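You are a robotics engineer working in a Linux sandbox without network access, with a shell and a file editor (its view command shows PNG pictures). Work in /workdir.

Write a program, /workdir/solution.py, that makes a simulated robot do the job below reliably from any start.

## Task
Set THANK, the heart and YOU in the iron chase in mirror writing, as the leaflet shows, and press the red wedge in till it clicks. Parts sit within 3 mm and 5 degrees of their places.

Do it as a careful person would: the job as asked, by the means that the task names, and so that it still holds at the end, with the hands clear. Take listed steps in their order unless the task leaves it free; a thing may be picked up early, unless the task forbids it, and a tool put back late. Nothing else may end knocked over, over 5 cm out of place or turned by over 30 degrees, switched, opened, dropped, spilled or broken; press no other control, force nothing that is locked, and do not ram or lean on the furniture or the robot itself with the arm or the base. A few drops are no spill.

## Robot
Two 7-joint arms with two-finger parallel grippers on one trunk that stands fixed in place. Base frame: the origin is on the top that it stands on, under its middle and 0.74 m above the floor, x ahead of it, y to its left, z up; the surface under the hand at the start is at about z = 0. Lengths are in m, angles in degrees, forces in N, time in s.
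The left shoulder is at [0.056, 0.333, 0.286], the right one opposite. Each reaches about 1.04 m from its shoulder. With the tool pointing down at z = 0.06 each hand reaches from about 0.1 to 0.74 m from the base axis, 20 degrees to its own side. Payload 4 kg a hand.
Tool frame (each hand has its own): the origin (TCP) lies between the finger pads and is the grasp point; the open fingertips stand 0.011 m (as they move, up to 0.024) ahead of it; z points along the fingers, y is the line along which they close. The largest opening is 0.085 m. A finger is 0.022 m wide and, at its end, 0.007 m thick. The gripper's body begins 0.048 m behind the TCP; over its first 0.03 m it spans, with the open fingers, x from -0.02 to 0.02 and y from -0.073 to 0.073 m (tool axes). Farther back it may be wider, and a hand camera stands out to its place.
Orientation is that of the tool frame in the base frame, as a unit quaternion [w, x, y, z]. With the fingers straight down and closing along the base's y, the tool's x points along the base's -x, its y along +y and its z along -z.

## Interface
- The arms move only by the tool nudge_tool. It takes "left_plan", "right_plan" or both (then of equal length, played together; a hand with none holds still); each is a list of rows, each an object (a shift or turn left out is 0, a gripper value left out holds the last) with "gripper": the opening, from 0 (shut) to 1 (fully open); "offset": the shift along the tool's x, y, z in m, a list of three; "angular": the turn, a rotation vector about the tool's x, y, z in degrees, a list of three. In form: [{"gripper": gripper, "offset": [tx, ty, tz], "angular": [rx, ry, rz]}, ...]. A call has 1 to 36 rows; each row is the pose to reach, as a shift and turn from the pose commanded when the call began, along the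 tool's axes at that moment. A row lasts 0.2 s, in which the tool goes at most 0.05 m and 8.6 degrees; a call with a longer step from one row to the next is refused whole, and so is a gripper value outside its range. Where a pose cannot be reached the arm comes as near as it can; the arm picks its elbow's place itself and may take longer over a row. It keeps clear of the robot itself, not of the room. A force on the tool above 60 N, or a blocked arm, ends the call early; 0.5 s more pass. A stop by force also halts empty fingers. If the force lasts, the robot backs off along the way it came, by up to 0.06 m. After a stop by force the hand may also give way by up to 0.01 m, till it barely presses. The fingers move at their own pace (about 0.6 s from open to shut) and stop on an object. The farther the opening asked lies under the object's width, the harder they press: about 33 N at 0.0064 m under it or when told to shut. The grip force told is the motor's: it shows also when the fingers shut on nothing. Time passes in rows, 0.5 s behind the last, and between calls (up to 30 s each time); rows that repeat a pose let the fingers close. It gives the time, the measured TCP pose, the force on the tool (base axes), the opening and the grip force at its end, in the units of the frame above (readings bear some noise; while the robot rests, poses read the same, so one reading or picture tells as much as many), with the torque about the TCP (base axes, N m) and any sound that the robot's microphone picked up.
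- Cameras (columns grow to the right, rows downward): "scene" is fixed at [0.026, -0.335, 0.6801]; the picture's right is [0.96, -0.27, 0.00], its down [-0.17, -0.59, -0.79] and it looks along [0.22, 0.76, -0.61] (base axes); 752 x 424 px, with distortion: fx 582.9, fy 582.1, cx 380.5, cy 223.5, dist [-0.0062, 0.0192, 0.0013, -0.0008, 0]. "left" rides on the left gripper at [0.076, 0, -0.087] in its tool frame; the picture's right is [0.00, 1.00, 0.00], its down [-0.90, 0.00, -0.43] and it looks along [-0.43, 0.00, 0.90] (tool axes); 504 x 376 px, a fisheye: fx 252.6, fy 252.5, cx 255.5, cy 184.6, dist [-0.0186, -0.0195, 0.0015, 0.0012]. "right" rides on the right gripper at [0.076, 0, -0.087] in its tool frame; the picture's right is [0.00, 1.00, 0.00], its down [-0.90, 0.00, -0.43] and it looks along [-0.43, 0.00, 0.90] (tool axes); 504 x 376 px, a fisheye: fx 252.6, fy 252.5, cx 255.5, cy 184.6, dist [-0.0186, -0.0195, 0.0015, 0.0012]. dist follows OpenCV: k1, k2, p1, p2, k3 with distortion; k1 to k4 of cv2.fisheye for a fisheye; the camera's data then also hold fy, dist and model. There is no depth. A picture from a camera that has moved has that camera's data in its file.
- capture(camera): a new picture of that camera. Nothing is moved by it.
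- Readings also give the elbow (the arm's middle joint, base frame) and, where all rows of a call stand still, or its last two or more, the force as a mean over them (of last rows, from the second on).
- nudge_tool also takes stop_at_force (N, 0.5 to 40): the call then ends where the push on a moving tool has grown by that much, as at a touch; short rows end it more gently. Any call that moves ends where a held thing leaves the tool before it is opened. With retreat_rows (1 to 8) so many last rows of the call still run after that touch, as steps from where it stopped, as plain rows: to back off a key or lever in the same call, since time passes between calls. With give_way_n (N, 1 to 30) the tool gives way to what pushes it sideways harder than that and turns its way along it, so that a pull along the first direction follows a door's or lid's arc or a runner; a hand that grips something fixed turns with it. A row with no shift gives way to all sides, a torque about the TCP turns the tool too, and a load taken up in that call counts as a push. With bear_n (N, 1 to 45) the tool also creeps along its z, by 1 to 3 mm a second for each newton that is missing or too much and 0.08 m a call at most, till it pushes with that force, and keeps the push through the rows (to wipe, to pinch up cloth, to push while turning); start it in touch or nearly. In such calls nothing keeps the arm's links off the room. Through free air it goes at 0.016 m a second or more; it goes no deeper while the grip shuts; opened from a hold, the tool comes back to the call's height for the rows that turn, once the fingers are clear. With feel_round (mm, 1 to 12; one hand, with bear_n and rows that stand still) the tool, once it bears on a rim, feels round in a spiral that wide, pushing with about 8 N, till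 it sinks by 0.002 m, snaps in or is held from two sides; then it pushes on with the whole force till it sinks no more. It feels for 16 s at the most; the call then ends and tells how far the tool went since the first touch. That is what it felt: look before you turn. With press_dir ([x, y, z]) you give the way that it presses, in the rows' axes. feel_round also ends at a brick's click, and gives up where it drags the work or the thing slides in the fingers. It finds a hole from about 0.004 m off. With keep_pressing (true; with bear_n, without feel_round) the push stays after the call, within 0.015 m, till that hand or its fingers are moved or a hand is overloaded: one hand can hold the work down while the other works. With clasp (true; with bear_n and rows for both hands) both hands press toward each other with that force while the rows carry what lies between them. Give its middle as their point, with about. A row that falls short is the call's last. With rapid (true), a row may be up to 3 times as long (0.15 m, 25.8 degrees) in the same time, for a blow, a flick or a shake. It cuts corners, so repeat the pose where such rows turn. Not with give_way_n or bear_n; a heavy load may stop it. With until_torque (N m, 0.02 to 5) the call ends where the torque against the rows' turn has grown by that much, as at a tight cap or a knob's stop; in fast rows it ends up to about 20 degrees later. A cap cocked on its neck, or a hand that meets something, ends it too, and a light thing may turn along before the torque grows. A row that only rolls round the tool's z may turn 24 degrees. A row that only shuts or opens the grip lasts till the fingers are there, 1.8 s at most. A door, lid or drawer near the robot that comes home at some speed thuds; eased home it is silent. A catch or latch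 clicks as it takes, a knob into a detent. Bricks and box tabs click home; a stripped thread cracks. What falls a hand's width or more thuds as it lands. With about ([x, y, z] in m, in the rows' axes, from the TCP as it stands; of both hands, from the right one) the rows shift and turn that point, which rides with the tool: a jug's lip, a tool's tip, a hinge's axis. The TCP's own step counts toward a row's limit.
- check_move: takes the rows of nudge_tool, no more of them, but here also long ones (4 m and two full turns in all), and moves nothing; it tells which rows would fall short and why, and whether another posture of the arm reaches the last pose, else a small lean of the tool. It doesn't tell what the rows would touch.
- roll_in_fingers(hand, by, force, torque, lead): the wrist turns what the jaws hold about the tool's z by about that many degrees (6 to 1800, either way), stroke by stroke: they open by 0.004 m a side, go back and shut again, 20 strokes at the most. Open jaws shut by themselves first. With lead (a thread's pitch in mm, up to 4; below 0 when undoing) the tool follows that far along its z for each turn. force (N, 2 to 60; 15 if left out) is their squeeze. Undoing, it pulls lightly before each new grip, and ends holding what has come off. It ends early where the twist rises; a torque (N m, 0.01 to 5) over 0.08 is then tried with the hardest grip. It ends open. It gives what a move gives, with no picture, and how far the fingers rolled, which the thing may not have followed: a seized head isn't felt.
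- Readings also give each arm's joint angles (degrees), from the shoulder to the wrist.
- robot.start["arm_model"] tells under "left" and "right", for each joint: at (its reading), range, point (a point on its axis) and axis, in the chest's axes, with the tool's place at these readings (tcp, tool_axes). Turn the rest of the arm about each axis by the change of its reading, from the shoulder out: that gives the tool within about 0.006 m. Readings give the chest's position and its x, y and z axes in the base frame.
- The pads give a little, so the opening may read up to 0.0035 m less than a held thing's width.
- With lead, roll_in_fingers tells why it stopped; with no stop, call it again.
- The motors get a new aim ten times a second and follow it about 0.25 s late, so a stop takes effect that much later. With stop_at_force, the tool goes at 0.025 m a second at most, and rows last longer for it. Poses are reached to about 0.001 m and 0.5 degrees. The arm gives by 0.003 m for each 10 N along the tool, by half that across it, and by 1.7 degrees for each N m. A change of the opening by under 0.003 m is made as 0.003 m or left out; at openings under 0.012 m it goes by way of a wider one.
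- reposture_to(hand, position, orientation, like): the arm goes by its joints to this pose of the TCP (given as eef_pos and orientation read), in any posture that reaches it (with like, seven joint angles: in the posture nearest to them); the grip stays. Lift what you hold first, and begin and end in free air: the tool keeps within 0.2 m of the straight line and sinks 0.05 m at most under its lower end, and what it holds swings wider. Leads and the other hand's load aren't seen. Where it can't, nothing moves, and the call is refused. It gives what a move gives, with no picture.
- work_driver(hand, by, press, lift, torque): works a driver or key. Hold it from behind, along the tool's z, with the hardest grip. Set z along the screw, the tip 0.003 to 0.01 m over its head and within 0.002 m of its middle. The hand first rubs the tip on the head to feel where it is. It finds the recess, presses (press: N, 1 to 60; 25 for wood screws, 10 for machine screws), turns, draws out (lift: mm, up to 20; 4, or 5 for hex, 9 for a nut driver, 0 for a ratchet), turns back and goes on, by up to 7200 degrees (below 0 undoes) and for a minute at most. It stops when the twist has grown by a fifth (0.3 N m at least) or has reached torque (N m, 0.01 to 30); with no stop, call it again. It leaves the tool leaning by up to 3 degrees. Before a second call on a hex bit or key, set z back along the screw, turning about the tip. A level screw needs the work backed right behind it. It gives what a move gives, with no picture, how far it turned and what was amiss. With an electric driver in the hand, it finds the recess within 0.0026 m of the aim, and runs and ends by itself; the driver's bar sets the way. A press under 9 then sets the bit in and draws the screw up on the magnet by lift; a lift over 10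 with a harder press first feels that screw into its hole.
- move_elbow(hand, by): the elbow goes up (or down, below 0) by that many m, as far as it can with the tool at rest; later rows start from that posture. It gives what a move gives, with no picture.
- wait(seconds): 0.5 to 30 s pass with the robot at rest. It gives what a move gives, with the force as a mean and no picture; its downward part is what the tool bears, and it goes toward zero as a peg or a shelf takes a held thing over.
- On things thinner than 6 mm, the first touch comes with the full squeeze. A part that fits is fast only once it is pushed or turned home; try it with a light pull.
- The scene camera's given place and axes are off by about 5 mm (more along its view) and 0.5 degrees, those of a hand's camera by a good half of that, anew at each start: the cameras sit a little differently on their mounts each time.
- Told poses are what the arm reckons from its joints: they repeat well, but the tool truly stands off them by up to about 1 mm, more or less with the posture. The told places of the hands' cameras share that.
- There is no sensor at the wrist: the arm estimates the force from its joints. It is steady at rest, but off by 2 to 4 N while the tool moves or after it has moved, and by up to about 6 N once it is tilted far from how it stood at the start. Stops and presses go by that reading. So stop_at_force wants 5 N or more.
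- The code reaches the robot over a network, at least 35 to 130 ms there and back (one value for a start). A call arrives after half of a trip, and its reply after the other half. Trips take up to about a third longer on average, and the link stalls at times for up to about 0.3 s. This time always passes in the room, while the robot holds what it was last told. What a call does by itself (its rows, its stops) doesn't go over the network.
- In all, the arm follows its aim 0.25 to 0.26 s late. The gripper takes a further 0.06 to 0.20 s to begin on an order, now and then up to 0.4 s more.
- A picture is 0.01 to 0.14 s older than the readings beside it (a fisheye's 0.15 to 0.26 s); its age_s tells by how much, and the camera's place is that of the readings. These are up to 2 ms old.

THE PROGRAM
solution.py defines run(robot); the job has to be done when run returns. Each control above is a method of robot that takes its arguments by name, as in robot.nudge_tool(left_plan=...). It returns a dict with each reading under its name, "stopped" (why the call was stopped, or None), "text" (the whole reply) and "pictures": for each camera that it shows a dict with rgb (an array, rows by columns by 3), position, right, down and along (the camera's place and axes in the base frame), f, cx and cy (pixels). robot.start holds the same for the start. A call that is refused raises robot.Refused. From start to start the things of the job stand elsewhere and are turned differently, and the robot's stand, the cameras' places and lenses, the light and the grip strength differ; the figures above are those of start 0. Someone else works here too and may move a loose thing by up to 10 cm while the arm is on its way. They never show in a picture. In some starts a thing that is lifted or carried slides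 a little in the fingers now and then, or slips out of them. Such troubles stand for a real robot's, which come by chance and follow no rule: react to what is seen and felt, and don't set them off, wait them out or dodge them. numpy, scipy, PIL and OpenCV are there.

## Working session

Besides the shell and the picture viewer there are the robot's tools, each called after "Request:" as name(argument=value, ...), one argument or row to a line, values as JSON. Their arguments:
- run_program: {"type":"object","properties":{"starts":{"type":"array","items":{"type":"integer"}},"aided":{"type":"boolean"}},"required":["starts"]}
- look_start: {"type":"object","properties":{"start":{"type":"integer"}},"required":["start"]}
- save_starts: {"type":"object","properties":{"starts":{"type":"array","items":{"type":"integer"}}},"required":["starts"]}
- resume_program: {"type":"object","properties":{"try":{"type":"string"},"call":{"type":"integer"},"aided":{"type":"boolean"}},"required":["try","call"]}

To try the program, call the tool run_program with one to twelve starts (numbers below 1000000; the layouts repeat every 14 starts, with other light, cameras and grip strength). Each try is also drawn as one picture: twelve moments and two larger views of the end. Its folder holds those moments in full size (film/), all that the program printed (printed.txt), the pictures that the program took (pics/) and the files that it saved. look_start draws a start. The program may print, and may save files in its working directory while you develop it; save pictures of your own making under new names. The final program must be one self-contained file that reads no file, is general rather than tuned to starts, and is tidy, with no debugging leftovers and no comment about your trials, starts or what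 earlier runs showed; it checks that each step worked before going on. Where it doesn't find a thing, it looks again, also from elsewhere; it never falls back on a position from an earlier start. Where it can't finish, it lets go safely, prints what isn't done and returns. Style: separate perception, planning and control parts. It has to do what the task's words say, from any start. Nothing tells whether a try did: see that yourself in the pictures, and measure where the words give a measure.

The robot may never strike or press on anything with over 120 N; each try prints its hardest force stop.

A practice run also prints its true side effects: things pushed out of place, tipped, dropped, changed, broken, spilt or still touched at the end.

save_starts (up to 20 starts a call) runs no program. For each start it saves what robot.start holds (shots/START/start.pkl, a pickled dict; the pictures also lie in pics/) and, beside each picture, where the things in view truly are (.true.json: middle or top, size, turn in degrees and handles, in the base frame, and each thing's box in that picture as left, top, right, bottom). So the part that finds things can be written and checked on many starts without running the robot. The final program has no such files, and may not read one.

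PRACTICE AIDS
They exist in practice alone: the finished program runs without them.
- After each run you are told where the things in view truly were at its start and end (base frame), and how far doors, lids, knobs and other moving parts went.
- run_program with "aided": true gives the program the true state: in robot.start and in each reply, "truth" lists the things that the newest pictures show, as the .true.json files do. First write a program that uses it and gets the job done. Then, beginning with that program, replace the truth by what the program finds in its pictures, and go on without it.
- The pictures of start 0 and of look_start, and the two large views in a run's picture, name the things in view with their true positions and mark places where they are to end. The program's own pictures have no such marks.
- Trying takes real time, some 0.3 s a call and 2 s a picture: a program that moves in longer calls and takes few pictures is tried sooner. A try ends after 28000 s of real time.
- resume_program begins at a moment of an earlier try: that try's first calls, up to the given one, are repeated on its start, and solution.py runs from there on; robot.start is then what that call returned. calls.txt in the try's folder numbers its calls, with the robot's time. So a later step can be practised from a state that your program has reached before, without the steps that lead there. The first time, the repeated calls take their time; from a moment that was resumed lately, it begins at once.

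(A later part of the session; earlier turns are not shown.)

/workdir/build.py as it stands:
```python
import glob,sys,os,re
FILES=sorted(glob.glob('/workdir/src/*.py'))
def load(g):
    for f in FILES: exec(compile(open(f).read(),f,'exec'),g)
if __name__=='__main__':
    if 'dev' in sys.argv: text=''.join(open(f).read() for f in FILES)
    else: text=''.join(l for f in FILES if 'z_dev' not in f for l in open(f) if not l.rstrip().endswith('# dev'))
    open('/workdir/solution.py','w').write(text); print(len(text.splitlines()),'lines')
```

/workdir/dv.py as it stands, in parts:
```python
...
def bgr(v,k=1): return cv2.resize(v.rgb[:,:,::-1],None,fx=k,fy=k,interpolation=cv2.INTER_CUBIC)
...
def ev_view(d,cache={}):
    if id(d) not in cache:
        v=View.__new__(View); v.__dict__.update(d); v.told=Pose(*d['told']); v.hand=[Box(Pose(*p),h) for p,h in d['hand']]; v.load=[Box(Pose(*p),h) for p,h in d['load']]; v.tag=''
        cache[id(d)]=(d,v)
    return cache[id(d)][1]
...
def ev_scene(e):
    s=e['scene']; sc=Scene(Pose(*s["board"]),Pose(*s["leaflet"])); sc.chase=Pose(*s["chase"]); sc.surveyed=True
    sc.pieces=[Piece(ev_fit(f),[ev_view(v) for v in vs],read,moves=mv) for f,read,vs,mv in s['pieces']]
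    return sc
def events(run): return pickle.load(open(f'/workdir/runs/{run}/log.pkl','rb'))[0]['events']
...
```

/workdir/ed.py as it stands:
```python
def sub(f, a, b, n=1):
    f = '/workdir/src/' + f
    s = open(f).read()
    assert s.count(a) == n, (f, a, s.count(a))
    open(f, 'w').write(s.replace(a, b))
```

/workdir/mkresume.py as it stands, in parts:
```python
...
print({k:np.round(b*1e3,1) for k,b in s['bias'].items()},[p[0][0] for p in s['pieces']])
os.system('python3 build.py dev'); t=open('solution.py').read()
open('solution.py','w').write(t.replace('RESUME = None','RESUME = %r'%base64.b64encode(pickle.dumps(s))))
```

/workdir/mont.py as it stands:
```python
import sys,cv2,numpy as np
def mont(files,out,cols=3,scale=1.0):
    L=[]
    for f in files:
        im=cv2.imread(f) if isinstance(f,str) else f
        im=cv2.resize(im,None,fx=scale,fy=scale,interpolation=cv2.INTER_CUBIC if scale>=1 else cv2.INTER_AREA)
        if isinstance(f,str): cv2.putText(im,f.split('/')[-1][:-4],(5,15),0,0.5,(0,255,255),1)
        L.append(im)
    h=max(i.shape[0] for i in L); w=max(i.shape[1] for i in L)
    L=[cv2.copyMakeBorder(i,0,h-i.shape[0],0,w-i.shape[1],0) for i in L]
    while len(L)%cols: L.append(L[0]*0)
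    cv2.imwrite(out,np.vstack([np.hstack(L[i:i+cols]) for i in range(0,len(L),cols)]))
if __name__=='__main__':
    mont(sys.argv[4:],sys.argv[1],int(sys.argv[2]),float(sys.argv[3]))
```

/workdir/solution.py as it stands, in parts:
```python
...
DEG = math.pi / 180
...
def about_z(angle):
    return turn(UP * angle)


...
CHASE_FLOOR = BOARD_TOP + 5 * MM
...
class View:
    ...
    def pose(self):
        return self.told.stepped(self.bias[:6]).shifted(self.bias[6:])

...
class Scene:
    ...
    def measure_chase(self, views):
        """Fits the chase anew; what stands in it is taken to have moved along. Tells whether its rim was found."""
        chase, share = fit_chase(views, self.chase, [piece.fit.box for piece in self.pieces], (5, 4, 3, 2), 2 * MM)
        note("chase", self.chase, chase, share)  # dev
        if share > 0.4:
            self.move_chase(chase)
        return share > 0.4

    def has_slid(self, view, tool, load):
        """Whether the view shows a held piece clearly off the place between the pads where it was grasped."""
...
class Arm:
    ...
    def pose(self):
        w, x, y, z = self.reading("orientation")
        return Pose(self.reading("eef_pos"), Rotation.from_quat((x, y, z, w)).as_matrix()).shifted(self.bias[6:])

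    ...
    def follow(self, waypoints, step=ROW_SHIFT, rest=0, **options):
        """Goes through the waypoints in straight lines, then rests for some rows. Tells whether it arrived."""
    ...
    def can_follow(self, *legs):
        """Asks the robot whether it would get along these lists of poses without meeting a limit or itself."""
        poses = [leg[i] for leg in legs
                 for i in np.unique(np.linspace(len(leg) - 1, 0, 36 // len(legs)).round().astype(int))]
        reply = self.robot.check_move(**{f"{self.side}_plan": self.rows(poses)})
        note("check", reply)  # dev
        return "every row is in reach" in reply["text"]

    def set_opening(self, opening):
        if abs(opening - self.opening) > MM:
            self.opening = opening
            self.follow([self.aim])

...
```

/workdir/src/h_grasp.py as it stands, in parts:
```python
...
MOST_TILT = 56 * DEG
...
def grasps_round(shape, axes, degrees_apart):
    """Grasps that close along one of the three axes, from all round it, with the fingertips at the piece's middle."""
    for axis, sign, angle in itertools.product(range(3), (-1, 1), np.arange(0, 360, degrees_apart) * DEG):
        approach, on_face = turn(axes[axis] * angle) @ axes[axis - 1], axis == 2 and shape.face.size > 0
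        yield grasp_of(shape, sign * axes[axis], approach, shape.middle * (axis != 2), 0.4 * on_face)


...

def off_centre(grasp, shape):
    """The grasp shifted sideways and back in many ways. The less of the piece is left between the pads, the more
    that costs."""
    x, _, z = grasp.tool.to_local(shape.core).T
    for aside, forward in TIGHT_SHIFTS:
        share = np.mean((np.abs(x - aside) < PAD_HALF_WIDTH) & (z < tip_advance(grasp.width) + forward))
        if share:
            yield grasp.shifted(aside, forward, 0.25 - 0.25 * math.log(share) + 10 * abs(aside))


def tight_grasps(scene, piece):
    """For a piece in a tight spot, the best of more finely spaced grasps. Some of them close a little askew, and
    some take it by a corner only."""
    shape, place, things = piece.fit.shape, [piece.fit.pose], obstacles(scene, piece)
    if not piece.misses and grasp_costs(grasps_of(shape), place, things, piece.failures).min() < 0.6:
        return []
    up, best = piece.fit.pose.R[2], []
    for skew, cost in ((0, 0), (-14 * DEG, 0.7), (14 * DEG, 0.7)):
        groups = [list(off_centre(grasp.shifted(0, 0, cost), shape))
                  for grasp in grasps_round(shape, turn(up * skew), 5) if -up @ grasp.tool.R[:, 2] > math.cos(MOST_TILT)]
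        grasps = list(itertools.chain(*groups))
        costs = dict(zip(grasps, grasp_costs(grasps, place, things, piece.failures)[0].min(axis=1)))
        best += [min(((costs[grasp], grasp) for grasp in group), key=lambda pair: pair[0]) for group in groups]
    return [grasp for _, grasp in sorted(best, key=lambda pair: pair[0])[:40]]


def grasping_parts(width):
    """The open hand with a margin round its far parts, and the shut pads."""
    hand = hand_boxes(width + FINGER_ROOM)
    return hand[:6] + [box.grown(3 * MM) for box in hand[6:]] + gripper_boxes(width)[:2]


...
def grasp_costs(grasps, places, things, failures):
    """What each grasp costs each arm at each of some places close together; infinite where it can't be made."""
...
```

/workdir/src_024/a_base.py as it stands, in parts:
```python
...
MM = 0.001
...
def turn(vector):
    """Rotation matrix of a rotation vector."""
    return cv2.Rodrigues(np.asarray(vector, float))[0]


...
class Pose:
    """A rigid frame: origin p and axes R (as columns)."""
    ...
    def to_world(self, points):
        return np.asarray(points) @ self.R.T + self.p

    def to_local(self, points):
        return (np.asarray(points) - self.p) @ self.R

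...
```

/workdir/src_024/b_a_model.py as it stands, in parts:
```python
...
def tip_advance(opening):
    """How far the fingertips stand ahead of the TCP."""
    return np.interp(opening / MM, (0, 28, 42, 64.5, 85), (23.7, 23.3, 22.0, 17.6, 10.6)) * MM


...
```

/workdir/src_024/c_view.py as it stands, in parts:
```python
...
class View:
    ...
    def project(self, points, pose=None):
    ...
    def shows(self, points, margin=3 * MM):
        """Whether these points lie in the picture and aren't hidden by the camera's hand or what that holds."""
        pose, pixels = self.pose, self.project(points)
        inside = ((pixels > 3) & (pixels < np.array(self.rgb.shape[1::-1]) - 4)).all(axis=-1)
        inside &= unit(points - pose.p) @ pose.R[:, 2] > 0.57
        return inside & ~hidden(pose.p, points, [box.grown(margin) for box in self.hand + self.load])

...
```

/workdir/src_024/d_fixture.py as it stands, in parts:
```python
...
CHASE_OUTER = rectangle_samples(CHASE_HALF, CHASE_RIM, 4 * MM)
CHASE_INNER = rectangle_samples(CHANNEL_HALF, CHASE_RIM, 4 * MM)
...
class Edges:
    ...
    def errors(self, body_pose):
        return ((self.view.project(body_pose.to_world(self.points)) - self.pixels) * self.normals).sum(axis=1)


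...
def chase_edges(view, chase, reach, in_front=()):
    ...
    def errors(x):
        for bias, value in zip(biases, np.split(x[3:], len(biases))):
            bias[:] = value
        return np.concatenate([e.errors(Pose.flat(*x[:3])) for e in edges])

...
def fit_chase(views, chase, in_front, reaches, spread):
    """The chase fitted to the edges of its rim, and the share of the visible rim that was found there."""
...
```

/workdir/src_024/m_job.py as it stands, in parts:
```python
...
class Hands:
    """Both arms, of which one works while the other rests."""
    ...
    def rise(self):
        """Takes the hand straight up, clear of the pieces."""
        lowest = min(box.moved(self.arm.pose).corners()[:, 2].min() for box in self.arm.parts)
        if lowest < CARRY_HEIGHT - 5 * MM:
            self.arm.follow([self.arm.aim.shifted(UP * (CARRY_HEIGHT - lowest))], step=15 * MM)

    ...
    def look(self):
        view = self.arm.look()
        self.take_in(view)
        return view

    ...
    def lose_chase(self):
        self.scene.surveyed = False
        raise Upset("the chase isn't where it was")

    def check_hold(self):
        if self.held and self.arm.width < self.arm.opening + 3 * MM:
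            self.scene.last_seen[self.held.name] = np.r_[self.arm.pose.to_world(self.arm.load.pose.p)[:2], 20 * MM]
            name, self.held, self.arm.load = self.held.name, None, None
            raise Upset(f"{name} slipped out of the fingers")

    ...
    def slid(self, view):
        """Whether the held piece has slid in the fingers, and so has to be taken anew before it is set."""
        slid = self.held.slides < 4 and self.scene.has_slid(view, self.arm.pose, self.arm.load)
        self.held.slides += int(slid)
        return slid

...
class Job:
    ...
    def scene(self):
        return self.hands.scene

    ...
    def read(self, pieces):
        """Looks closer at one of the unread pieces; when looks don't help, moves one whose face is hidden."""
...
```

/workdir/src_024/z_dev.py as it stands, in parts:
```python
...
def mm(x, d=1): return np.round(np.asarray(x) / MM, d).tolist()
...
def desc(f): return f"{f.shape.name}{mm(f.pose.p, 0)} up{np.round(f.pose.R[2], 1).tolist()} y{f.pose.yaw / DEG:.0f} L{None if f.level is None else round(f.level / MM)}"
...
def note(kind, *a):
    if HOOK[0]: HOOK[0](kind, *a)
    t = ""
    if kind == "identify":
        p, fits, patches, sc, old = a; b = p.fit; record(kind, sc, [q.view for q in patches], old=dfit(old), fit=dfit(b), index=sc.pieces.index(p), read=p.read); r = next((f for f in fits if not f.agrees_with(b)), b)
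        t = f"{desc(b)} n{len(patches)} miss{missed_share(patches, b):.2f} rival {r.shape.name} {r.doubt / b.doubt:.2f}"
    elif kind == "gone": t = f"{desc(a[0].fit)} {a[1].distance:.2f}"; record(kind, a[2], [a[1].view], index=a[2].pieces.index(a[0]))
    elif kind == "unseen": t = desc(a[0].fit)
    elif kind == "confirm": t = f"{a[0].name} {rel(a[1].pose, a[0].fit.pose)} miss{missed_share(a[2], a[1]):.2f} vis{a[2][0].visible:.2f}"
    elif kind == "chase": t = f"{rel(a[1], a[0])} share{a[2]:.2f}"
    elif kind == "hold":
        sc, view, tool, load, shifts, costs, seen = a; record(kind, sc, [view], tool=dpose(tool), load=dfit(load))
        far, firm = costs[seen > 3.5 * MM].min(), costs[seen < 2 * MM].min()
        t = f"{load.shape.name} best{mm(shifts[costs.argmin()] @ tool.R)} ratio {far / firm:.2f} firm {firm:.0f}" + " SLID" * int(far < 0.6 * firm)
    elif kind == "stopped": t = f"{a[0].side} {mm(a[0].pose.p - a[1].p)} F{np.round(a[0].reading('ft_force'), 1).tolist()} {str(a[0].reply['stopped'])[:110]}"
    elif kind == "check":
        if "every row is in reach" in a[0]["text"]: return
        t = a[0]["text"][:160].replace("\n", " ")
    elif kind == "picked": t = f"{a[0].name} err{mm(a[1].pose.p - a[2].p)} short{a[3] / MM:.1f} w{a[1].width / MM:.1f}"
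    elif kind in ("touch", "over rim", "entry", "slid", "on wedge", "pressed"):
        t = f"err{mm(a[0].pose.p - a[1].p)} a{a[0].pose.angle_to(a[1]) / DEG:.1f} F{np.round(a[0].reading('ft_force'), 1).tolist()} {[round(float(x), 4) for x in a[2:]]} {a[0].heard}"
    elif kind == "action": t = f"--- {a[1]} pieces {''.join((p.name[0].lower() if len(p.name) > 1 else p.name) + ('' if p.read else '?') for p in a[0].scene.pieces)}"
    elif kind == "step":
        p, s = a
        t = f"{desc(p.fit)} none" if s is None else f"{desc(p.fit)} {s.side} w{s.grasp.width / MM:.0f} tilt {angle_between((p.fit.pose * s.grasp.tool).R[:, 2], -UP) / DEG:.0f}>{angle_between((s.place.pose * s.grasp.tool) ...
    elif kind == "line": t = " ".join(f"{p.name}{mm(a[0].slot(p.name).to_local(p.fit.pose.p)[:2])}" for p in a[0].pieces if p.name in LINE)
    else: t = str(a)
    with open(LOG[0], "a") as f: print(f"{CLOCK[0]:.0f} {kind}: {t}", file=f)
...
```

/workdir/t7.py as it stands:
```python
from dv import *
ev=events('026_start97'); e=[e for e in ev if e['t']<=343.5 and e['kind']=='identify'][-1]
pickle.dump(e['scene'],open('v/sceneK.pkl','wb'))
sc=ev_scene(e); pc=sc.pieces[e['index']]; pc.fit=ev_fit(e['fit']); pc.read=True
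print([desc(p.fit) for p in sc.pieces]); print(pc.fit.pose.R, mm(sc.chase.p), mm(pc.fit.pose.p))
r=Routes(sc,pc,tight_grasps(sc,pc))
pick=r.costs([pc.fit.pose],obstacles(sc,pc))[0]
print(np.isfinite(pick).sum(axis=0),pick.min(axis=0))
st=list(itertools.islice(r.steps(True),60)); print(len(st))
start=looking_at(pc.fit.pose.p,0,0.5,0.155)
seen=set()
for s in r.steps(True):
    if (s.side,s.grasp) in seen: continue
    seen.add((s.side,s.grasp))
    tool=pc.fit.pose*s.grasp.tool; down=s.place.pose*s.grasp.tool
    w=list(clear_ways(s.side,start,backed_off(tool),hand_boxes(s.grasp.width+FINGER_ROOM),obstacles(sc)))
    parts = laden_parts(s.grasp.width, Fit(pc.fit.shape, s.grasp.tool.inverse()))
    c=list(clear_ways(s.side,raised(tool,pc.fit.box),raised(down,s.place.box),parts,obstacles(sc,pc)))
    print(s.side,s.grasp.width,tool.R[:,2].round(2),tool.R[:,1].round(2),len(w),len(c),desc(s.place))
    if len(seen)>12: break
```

```bash
cd /workdir && export OMP_NUM_THREADS=1 OPENBLAS_NUM_THREADS=1 && cat > t8.py <<'EOF'
from dv import *
ims=[]
for run in sys.argv[1:]:
    ev=[e for e in events(run) if e['kind']=='hold' and e['views']]
    for e in ev:
        sc=ev_scene(e); v=ev_view(e['views'][0]); front=[p.fit.box for p in sc.pieces]
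        if np.linalg.norm(sc.chase.to_local(Pose(*e['tool']).p)[1])>0.03: continue
        ch,share=fit_chase([v],sc.chase,front,(5,4,3,2),2*MM); E=chase_edges(v,ch,2,front)
        print(run,round(e['t']),e['load'][0],round(share,2),[(int((np.abs(x.errors(ch))<1.7).sum()),len(x.points),x.sought) for x in E])
        if share<0.68:
            im=bgr(v,2); im=np.uint8(255*(im/255.)**0.6)
            for x,S in zip(E,(CHASE_OUTER,CHASE_INNER)):
                w=ch.to_world(S[0]); 
                for q in v.project(w[v.shows(w)]): cv2.circle(im,np.int32(q*2+0.5),1,(0,0,255),-1)
                for q in x.pixels: cv2.circle(im,np.int32(q*2+0.5),2,(0,255,255),-1)
            ims.append(im[100:650,150:900])
cv2.imwrite('v/a.png',np.vstack([np.hstack(ims[i:i+2]) for i in range(0,min(4,len(ims)//2*2),2)]))
EOF
python3 t8.py 025_start94 025_start101; grep -n capture runs/024_start94/calls.txt | awk '{printf "%s ",$2}'
```

```text
025_start94 109 T 0.9 [(57, 57, 68), (64, 64, 66)]
025_start94 137 H 0.0 [(0, 0, 0), (0, 0, 0)]
025_start94 162 H 0.93 [(56, 57, 61), (58, 58, 62)]
025_start94 187 A 0.93 [(59, 59, 62), (54, 54, 62)]
025_start94 214 N 0.95 [(62, 62, 62), (52, 52, 58)]
025_start94 265 K 0.92 [(61, 61, 62), (57, 57, 66)]
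025_start94 301 heart 0.85 [(49, 49, 58), (6, 6, 6)]
025_start94 330 heart 0.87 [(59, 59, 65), (44, 45, 54)]
025_start94 398 Y 0.86 [(47, 47, 53), (34, 34, 42)]
025_start94 462 O 0.81 [(22, 22, 29), (29, 30, 33)]
025_start94 515 U 0.3 [(6, 6, 6), (0, 0, 0)]
025_start94 591 U 0.71 [(8, 8, 16), (17, 17, 19)]
025_start94 629 wedge 0.75 [(4, 4, 8), (11, 11, 11)]
025_start101 111 T 0.89 [(67, 67, 70), (56, 56, 68)]
025_start101 186 H 0.94 [(61, 61, 62), (56, 57, 63)]
025_start101 210 A 0.86 [(58, 58, 62), (50, 50, 63)]
025_start101 247 N 0.0 [(0, 0, 0), (0, 0, 0)]
025_start101 279 N 0.9 [(58, 58, 62), (54, 54, 63)]
025_start101 315 K 0.05 [(1, 1, 1), (0, 0, 0)]
025_start101 344 K 0.85 [(53, 53, 63), (57, 57, 65)]
025_start101 380 heart 0.35 [(7, 7, 7), (0, 0, 0)]
025_start101 411 heart 0.76 [(51, 51, 65), (39, 39, 54)]
025_start101 445 Y 0.86 [(54, 54, 54), (21, 21, 33)]
025_start101 474 Y 0.75 [(40, 40, 53), (32, 33, 42)]
025_start101 508 O 1.0 [(26, 26, 26), (0, 0, 0)]
025_start101 537 O 0.62 [(16, 16, 30), (22, 22, 31)]
025_start101 566 U 0.54 [(7, 7, 16), (14, 14, 22)]
025_start101 607 wedge 0.75 [(12, 12, 17), (9, 9, 12)]
13.6 15.8 19.3 24.8 28.3 30.9 38.8 43.1 50.0 54.2 56.5 61.6 95.9 108.2 117.9 133.0 144.4 151.8 161.2 170.4 180.4 184.2 194.8 204.6 209.0 219.7 229.2 237.4 246.9 254.2 259.6 269.0 278.9 291.3 305.2 312.6 325.6 335.4 345.3 354.8 368.9 382.8 390.0 400.6 411.3 420.8 433.3 444.2 451.7 461.8 472.5 482.2 488.2 492.3 509.9 520.9 528.5 533.1 541.6 559.2 572.2 579.5 583.0 592.5 602.0 604.7 606.6 608.5 615.6 627.1 631.0 635.3 642.1 646.4 648.7 653.4 664.3 671.5 673.7 684.0 690.4 694.8 703.5 706.7 721.6 723.5 725.4 
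```

View /workdir/v/a.png

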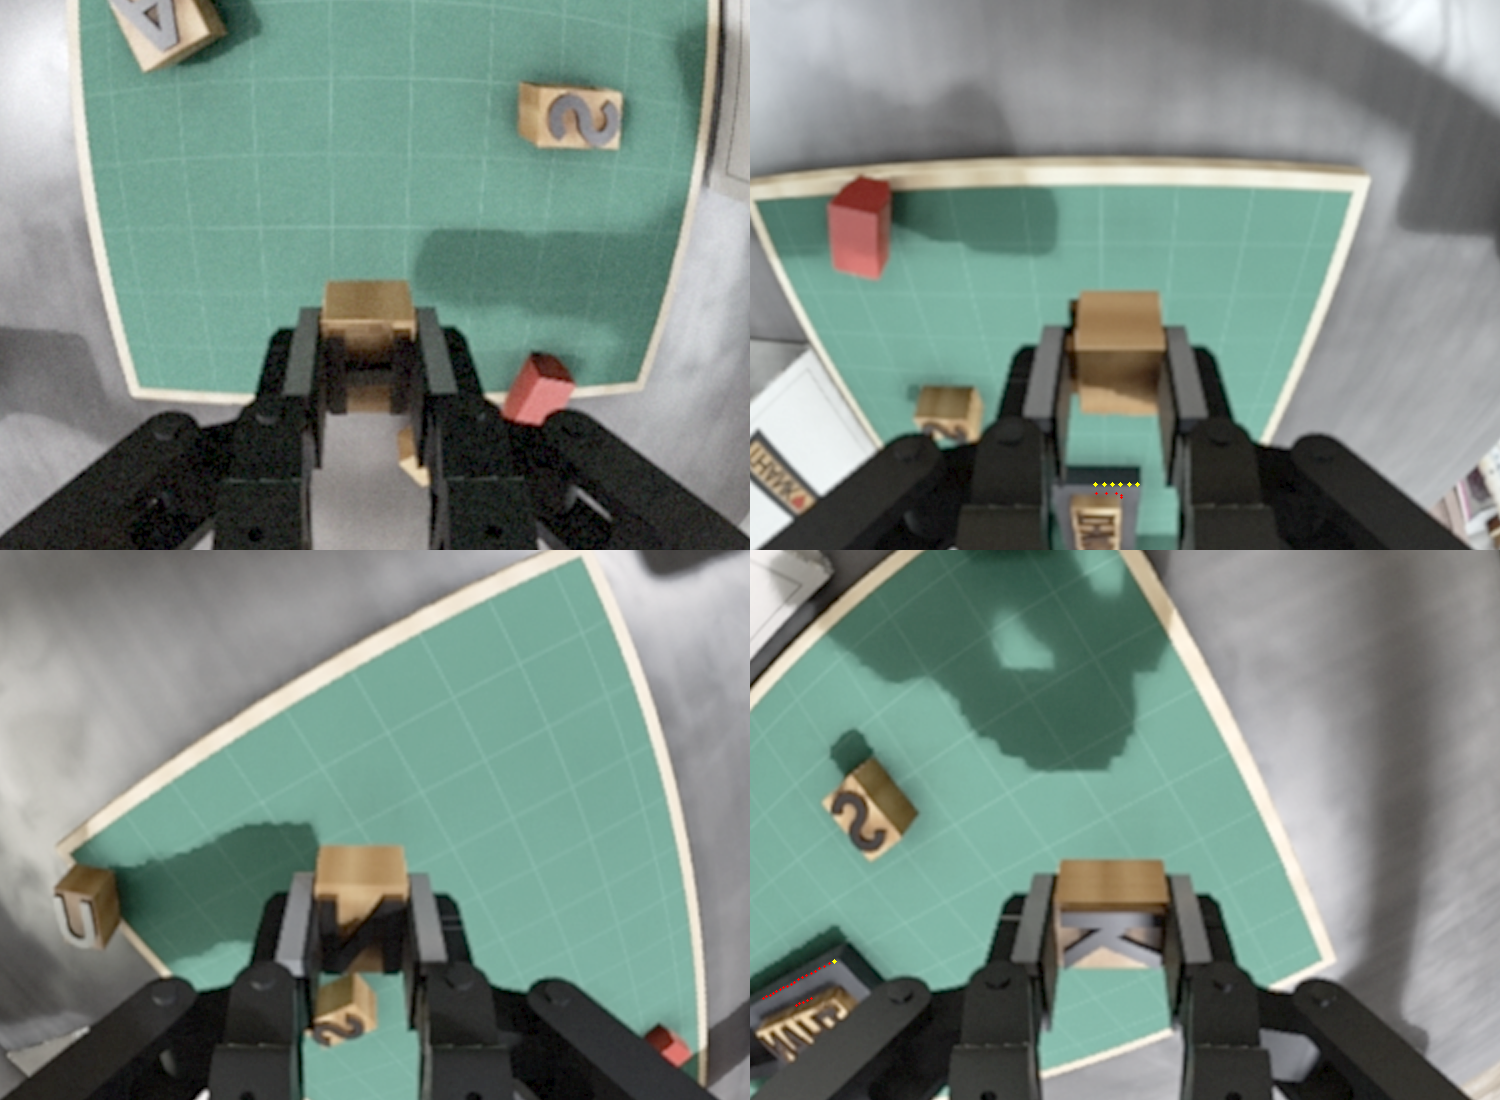

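```bash
cd /workdir && export OMP_NUM_THREADS=1 OPENBLAS_NUM_THREADS=1 && sed -i "s/if np.linalg.norm(sc.chase.to_local(Pose(\*e\['tool'\]).p)\[1\])>0.03: continue/if np.linalg.norm(sc.chase.to_local(Pose(*e['tool']).p)[1])>0.02 or not -0.12<sc.chase.to_local(Pose(*e['tool']).p)[0]<-0.065: continue/; s/share<0.68/share<0.9/" t8.py && python3 t8.py 025_start94 025_start101 022_start79 022_start81 023_start93 017_start55 015_start52
```

```text
025_start94 591 U 0.71 [(8, 8, 16), (17, 17, 19)]
025_start94 629 wedge 0.75 [(4, 4, 8), (11, 11, 11)]
025_start101 566 U 0.54 [(7, 7, 16), (14, 14, 22)]
025_start101 607 wedge 0.75 [(12, 12, 17), (9, 9, 12)]
022_start79 444 U 0.72 [(11, 11, 18), (17, 17, 22)]
022_start79 479 wedge 0.78 [(14, 14, 17), (6, 6, 9)]
022_start81 503 U 0.71 [(13, 13, 18), (14, 14, 20)]
022_start81 535 wedge 0.93 [(17, 17, 19), (9, 9, 9)]
022_start81 540 wedge 0.5 [(8, 8, 15), (2, 2, 5)]
023_start93 432 U 0.87 [(15, 15, 18), (19, 19, 21)]
023_start93 467 wedge 0.9 [(16, 16, 18), (9, 9, 10)]
```

View /workdir/v/a.png

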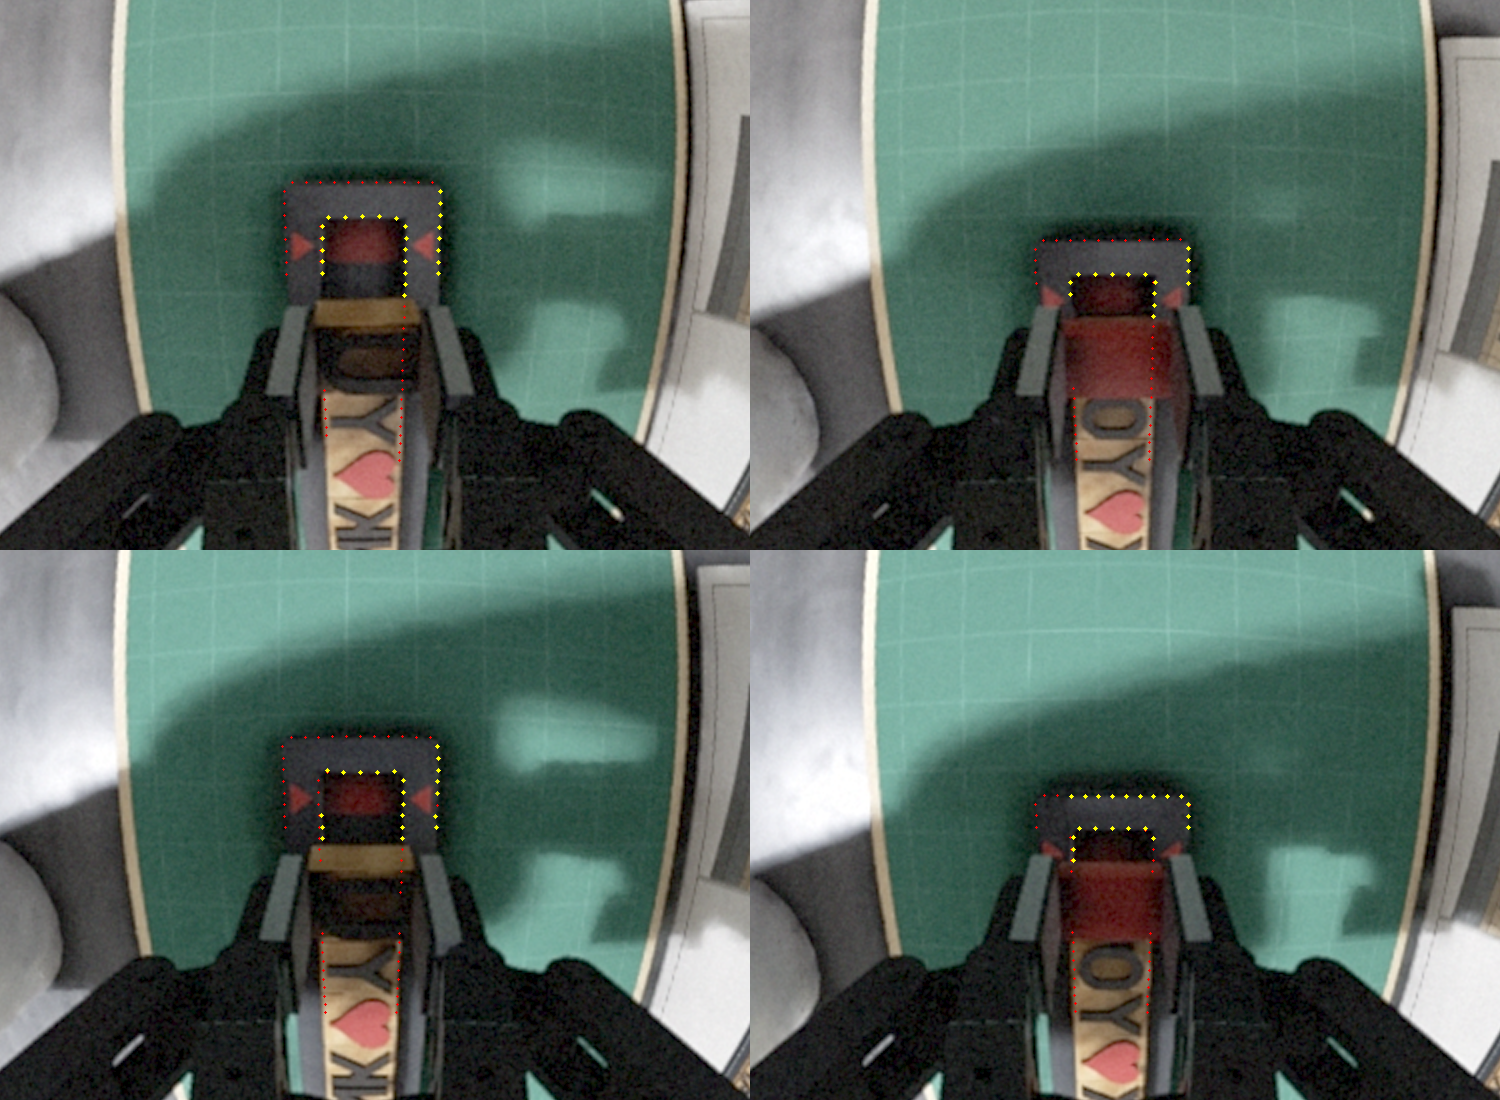

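```bash
cd /workdir && export OMP_NUM_THREADS=1 OPENBLAS_NUM_THREADS=1 && grep -n "def lower" -A 34 src/k_arm.py src/m_job.py | cut -d- -f2- | cut -c1-150; grep -n "def measure_chase" -A 9 src/f_scene.py; grep -n "# dev" src/m_job.py | cut -c1-170
```

```text
src/m_job.py:165:    def lower(self, place):
166-        """From above the place, checks that it is free, sets the piece down there and lets go."""
167-        arm, scene, piece, in_chase = self.arm, self.scene, self.held, place.level == CHASE_FLOOR
168-        view = self.look()
169-        if not in_chase: scene.has_slid(view, arm.pose, arm.load)  # dev
170-        if in_chase:
171-            if self.slid(view):
172-                return False
173-            if not scene.measure_chase([view]):
174-                self.lose_chase()
175-            slots = Fit(place.shape, scene.slot(piece.name)).twins()
176-            place = replace(place, pose=min(slots, key=place.pose.angle_to))
177-        if not self.room_at(place):
178-            return False
179-        if not (self.enter_channel(place) if in_chase else self.touch_down(place)):
180-            self.rise()
181-            self.check_hold()
182-            return False
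183-        piece.read = piece.read and piece.upright
184-        piece.fit = replace(place, pose=laid_flat(place.shape, arm.pose * arm.load.pose, place.level))
185-        piece.views, piece.looks, piece.misses, piece.moves = [], [], 0, piece.moves + 1
186-        scene.pieces.append(piece)
187-        self.let_go()
188-        self.confirm(piece)
189-        return True
190-
191-    def slid(self, view):
192-        """Whether the held piece has slid in the fingers, and so has to be taken anew before it is set."""
193-        slid = self.held.slides < 4 and self.scene.has_slid(view, self.arm.pose, self.arm.load)
194-        self.held.slides += int(slid)
195-        return slid
196-
197-    def let_go(self):
198-        arm = self.arm
199-        self.held = arm.load = None
199:    def measure_chase(self, views):
200-        """Fits the chase anew; what stands in it is taken to have moved along. Tells whether its rim was found."""
201-        chase, share = fit_chase(views, self.chase, [piece.fit.box for piece in self.pieces], (5, 4, 3, 2), 2 * MM)
202-        note("chase", self.chase, chase, share)  # dev
203-        if share > 0.4:
204-            self.move_chase(chase)
205-        return share > 0.4
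206-
207-    def has_slid(self, view, tool, load):
208-        """Whether the view shows a held piece clearly off the place between the pads where it was grasped."""
131:        note("picked", piece, arm, tool, short)  # dev
169:        if not in_chase: scene.has_slid(view, arm.pose, arm.load)  # dev
212:            note("touch", self.arm, tool)  # dev
228:                note("over rim", arm, over_rim)  # dev
231:            note("entry", arm, entry, aside, gap)  # dev
240:                    note("slid", arm, home)  # dev
267:        note("on wedge", arm, tool)  # dev
279:            note("pressed", arm, seated, *(load))  # dev
353:        note("action", self, name)  # dev
468:        note("step", piece, step)  # dev
505:        note("line", scene)  # dev
518:        import traceback; traceback.print_exc()  # dev
```

```bash
cd /workdir && export OMP_NUM_THREADS=1 OPENBLAS_NUM_THREADS=1 && python3 - <<'EOF'
from ed import sub
sub('m_job.py','''        view = self.look()
        if not in_chase: scene.has_slid(view, arm.pose, arm.load)  # dev
        if in_chase:
            if self.slid(view):
                return False
            if not scene.measure_chase([view]):
                self.lose_chase()
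''','''        view, unsure = self.look(), False
        if in_chase:
            if self.slid(view):
                return False
            unsure = not scene.measure_chase([view])
''')
sub('m_job.py','''            self.rise()
            self.check_hold()
            return False
        piece.read =''','''            self.rise()
            self.check_hold()
            if unsure:
                self.lose_chase()
            return False
        piece.read =''')
open('src/z_dev.py','a').write('''STRESS = 0
if STRESS:
    MOST_ACTIONS = 400
    _lower, RNG, DROPPED = Hands.lower, [], []
    def lower(self, place):
        if not RNG: RNG.append(np.random.default_rng(int(self.arm.look().rgb.sum())))
        rng, arm = RNG[0], self.arm
        if place.level == CHASE_FLOOR and self.held.name not in DROPPED and rng.random() < STRESS:
            DROPPED.append(self.held.name); side = rng.choice([-1, 1]); kind = rng.choice(["slot", "slot", "slot", "wall", "wall", "back"])
            shift = dict(slot=(rng.uniform(-8, 0), side * rng.uniform(3, 13), 0), wall=(rng.uniform(-40, 20), side * rng.uniform(24, 42), 0), back=(rng.uniform(3, 18), rng.uniform(-12, 12), 0))[kind]
            yaw = rng.uniform(-45, 45) * DEG if kind == "wall" else rng.normal(0, 4) * DEG
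            c = arm.aim.to_world(arm.load.pose.p); R = about_z(yaw)
            to = Pose(c + R @ (arm.aim.p - c) + self.scene.chase.R @ shift * MM, R @ arm.aim.R)
            if arm.can_follow([to]):
                arm.follow([to], rest=2); shut = arm.opening
                arm.set_opening(shut + 22 * MM); arm.set_opening(shut)
                note("DROP", self.held.name, kind, np.round(shift).tolist(), round(yaw / DEG))
                self.check_hold()
        return _lower(self, place)
    Hands.lower = lower
''')
s=open('build.py').read()
s=s.replace("    open('/workdir/solution.py','w')","    if 'stress' in sys.argv: text=text.replace('STRESS = 0','STRESS = 0.6')\n    open('/workdir/solution.py','w')")
open('build.py','w').write(s)
EOF
python3 build.py && python3 lint.py; python3 build.py dev stress; (python3 mc4.py 3 100 > v/o1.txt &  python3 mc3.py 4 100 > v/o2.txt; wait); cat v/o1.txt v/o2.txt
```

```text
2111 lines
undefined set()
unused ['run']
unknown attrs set()
long [1352]
2226 lines
{'wall': (0, 113), 'channel': (0, 113), 'rim': (0, 113), 'lean': (0, 113), 'spare': (0, 113), 'edge': (0, 113)} 2.3588132858276367
Traceback (most recent call last):
  File "/workdir/mc3.py", line 28, in <module>
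    if np.isfinite(grasp_costs(tight_grasps(sc,pc),[f.pose],obstacles(sc,pc),[])).any(): continue
                   ~~~~~~~~~~~^^^^^^^^^^^^^^^^^^^^^^^^^^^^^^^^^^^^^^^^^^^^^^^^^^
  File "/workdir/src/h_grasp.py", line 131, in grasp_costs
    p, R = p[:, None] + np.einsum("pij,gj->pgi", R, offset), R[:, None] @ turned
                        ~~~~~~~~~^^^^^^^^^^^^^^^^^^^^^^^^^^
    return c_einsum(*operands, **kwargs)
ValueError: einstein sum subscripts string contains too many subscripts for operand 1
```

```bash
cd /workdir && export OMP_NUM_THREADS=1 OPENBLAS_NUM_THREADS=1 && python3 - <<'EOF'
s=open('src/h_grasp.py').read()
a=s.index('    up, best = piece.fit.pose.R[2], []'); b=s.index('def grasping_parts')
s=s[:a]+'''    up = piece.fit.pose.R[2]
    groups = [list(off_centre(grasp, shape, cost)) for skew, cost in ((0, 0.25), (-14 * DEG, 1), (14 * DEG, 1))
              for grasp in grasps_round(shape, turn(up * skew), 5) if -up @ grasp.tool.R[:, 2] > math.cos(MOST_TILT)]
    grasps = list(itertools.chain(*groups))
    costs = dict(zip(grasps, grasp_costs(grasps, place, things, piece.failures)[0].min(axis=1)))
    return sorted((min(group, key=costs.get) for group in groups), key=costs.get)[:40]


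'''+s[b:]
s=s.replace('def off_centre(grasp, shape):','def off_centre(grasp, shape, extra_cost):').replace('0.25 - 0.25 * math.log(share) + 10 * abs(aside)','extra_cost - 0.25 * math.log(share) + 10 * abs(aside)')
open('src/h_grasp.py','w').write(s)
from ed import sub
sub('z_dev.py','''f"{desc(p.fit)} {s.side} w{s.grasp.width / MM:.0f} tilt''','''f"{desc(p.fit)} {s.side} w{s.grasp.width / MM:.0f} cost{s.grasp.cost:.2f} mid{mm(s.grasp.tool.to_local((0, 0, 0))[[0, 2]] - (0, tip_advance(s.grasp.width)), 0)} tilt''')
EOF
sed -i 's/    if np.isfinite(grasp_costs(tight_grasps(sc,pc),/    if np.isfinite(grasp_costs(grasps_of(sh)+tight_grasps(sc,pc),/' mc3.py
python3 build.py && python3 lint.py; python3 build.py dev stress; (python3 mc5.py 3 60 > v/o1.txt &  python3 mc3.py 4 60 > v/o2.txt; wait); cat v/o1.txt v/o2.txt; python3 t7.py | tail -14
```

```text
2109 lines
undefined set()
unused ['run']
unknown attrs set()
long []
2224 lines
Counter({'all': 53}) 1.6030078643077128
0 of 1310 [0, 1, 2, 3, 4, 5, 6, 7, 8, 10, 11, 13]
60
right 0.028 [-0.26  0.22 -0.94] [0.64 0.77 0.  ] 7 4 K[186.0, 330.0, 20.0] up[-1.0, 0.0, 0.0] y0 L9
right 0.028 [-0.2   0.16 -0.97] [-0.64 -0.77  0.  ] 7 7 K[186.0, 240.0, 20.0] up[-1.0, 0.0, 0.0] y0 L9
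right 0.028 [-0.26  0.22 -0.94] [-0.64 -0.77  0.  ] 7 7 K[186.0, 330.0, 20.0] up[-1.0, 0.0, 0.0] y0 L9
right 0.028 [-0.2   0.16 -0.97] [0.64 0.77 0.  ] 7 1 K[186.0, 240.0, 20.0] up[-1.0, 0.0, 0.0] y0 L9
right 0.028 [-0.13  0.11 -0.98] [-0.64 -0.77  0.  ] 7 7 K[186.0, 240.0, 20.0] up[-1.0, 0.0, 0.0] y0 L9
right 0.028 [-0.33  0.27 -0.91] [-0.64 -0.77  0.  ] 7 7 K[186.0, 330.0, 20.0] up[-1.0, 0.0, 0.0] y0 L9
right 0.028 [-0.33  0.27 -0.91] [0.64 0.77 0.  ] 7 4 K[186.0, 330.0, 20.0] up[-1.0, 0.0, 0.0] y0 L9
right 0.028 [-0.13  0.11 -0.98] [0.64 0.77 0.  ] 7 0 K[186.0, 240.0, 20.0] up[-1.0, 0.0, 0.0] y0 L9
right 0.028 [-0.07  0.06 -1.  ] [0.64 0.77 0.  ] 5 0 K[186.0, 240.0, 20.0] up[-1.0, 0.0, 0.0] y0 L9
right 0.028 [-0.07  0.06 -1.  ] [-0.64 -0.77  0.  ] 7 7 K[186.0, 240.0, 20.0] up[-1.0, 0.0, 0.0] y0 L9
right 0.028 [ 0.  0. -1.] [0.64 0.77 0.  ] 7 0 K[186.0, 240.0, 20.0] up[-1.0, 0.0, 0.0] y0 L9
right 0.028 [ 0.  0. -1.] [-0.64 -0.77  0.  ] 7 7 K[186.0, 240.0, 20.0] up[-1.0, 0.0, 0.0] y0 L9
right 0.028 [-0.39  0.32 -0.87] [-0.64 -0.77  0.  ] 7 7 K[186.0, 330.0, 20.0] up[-1.0, 0.0, 0.0] y0 L9
```

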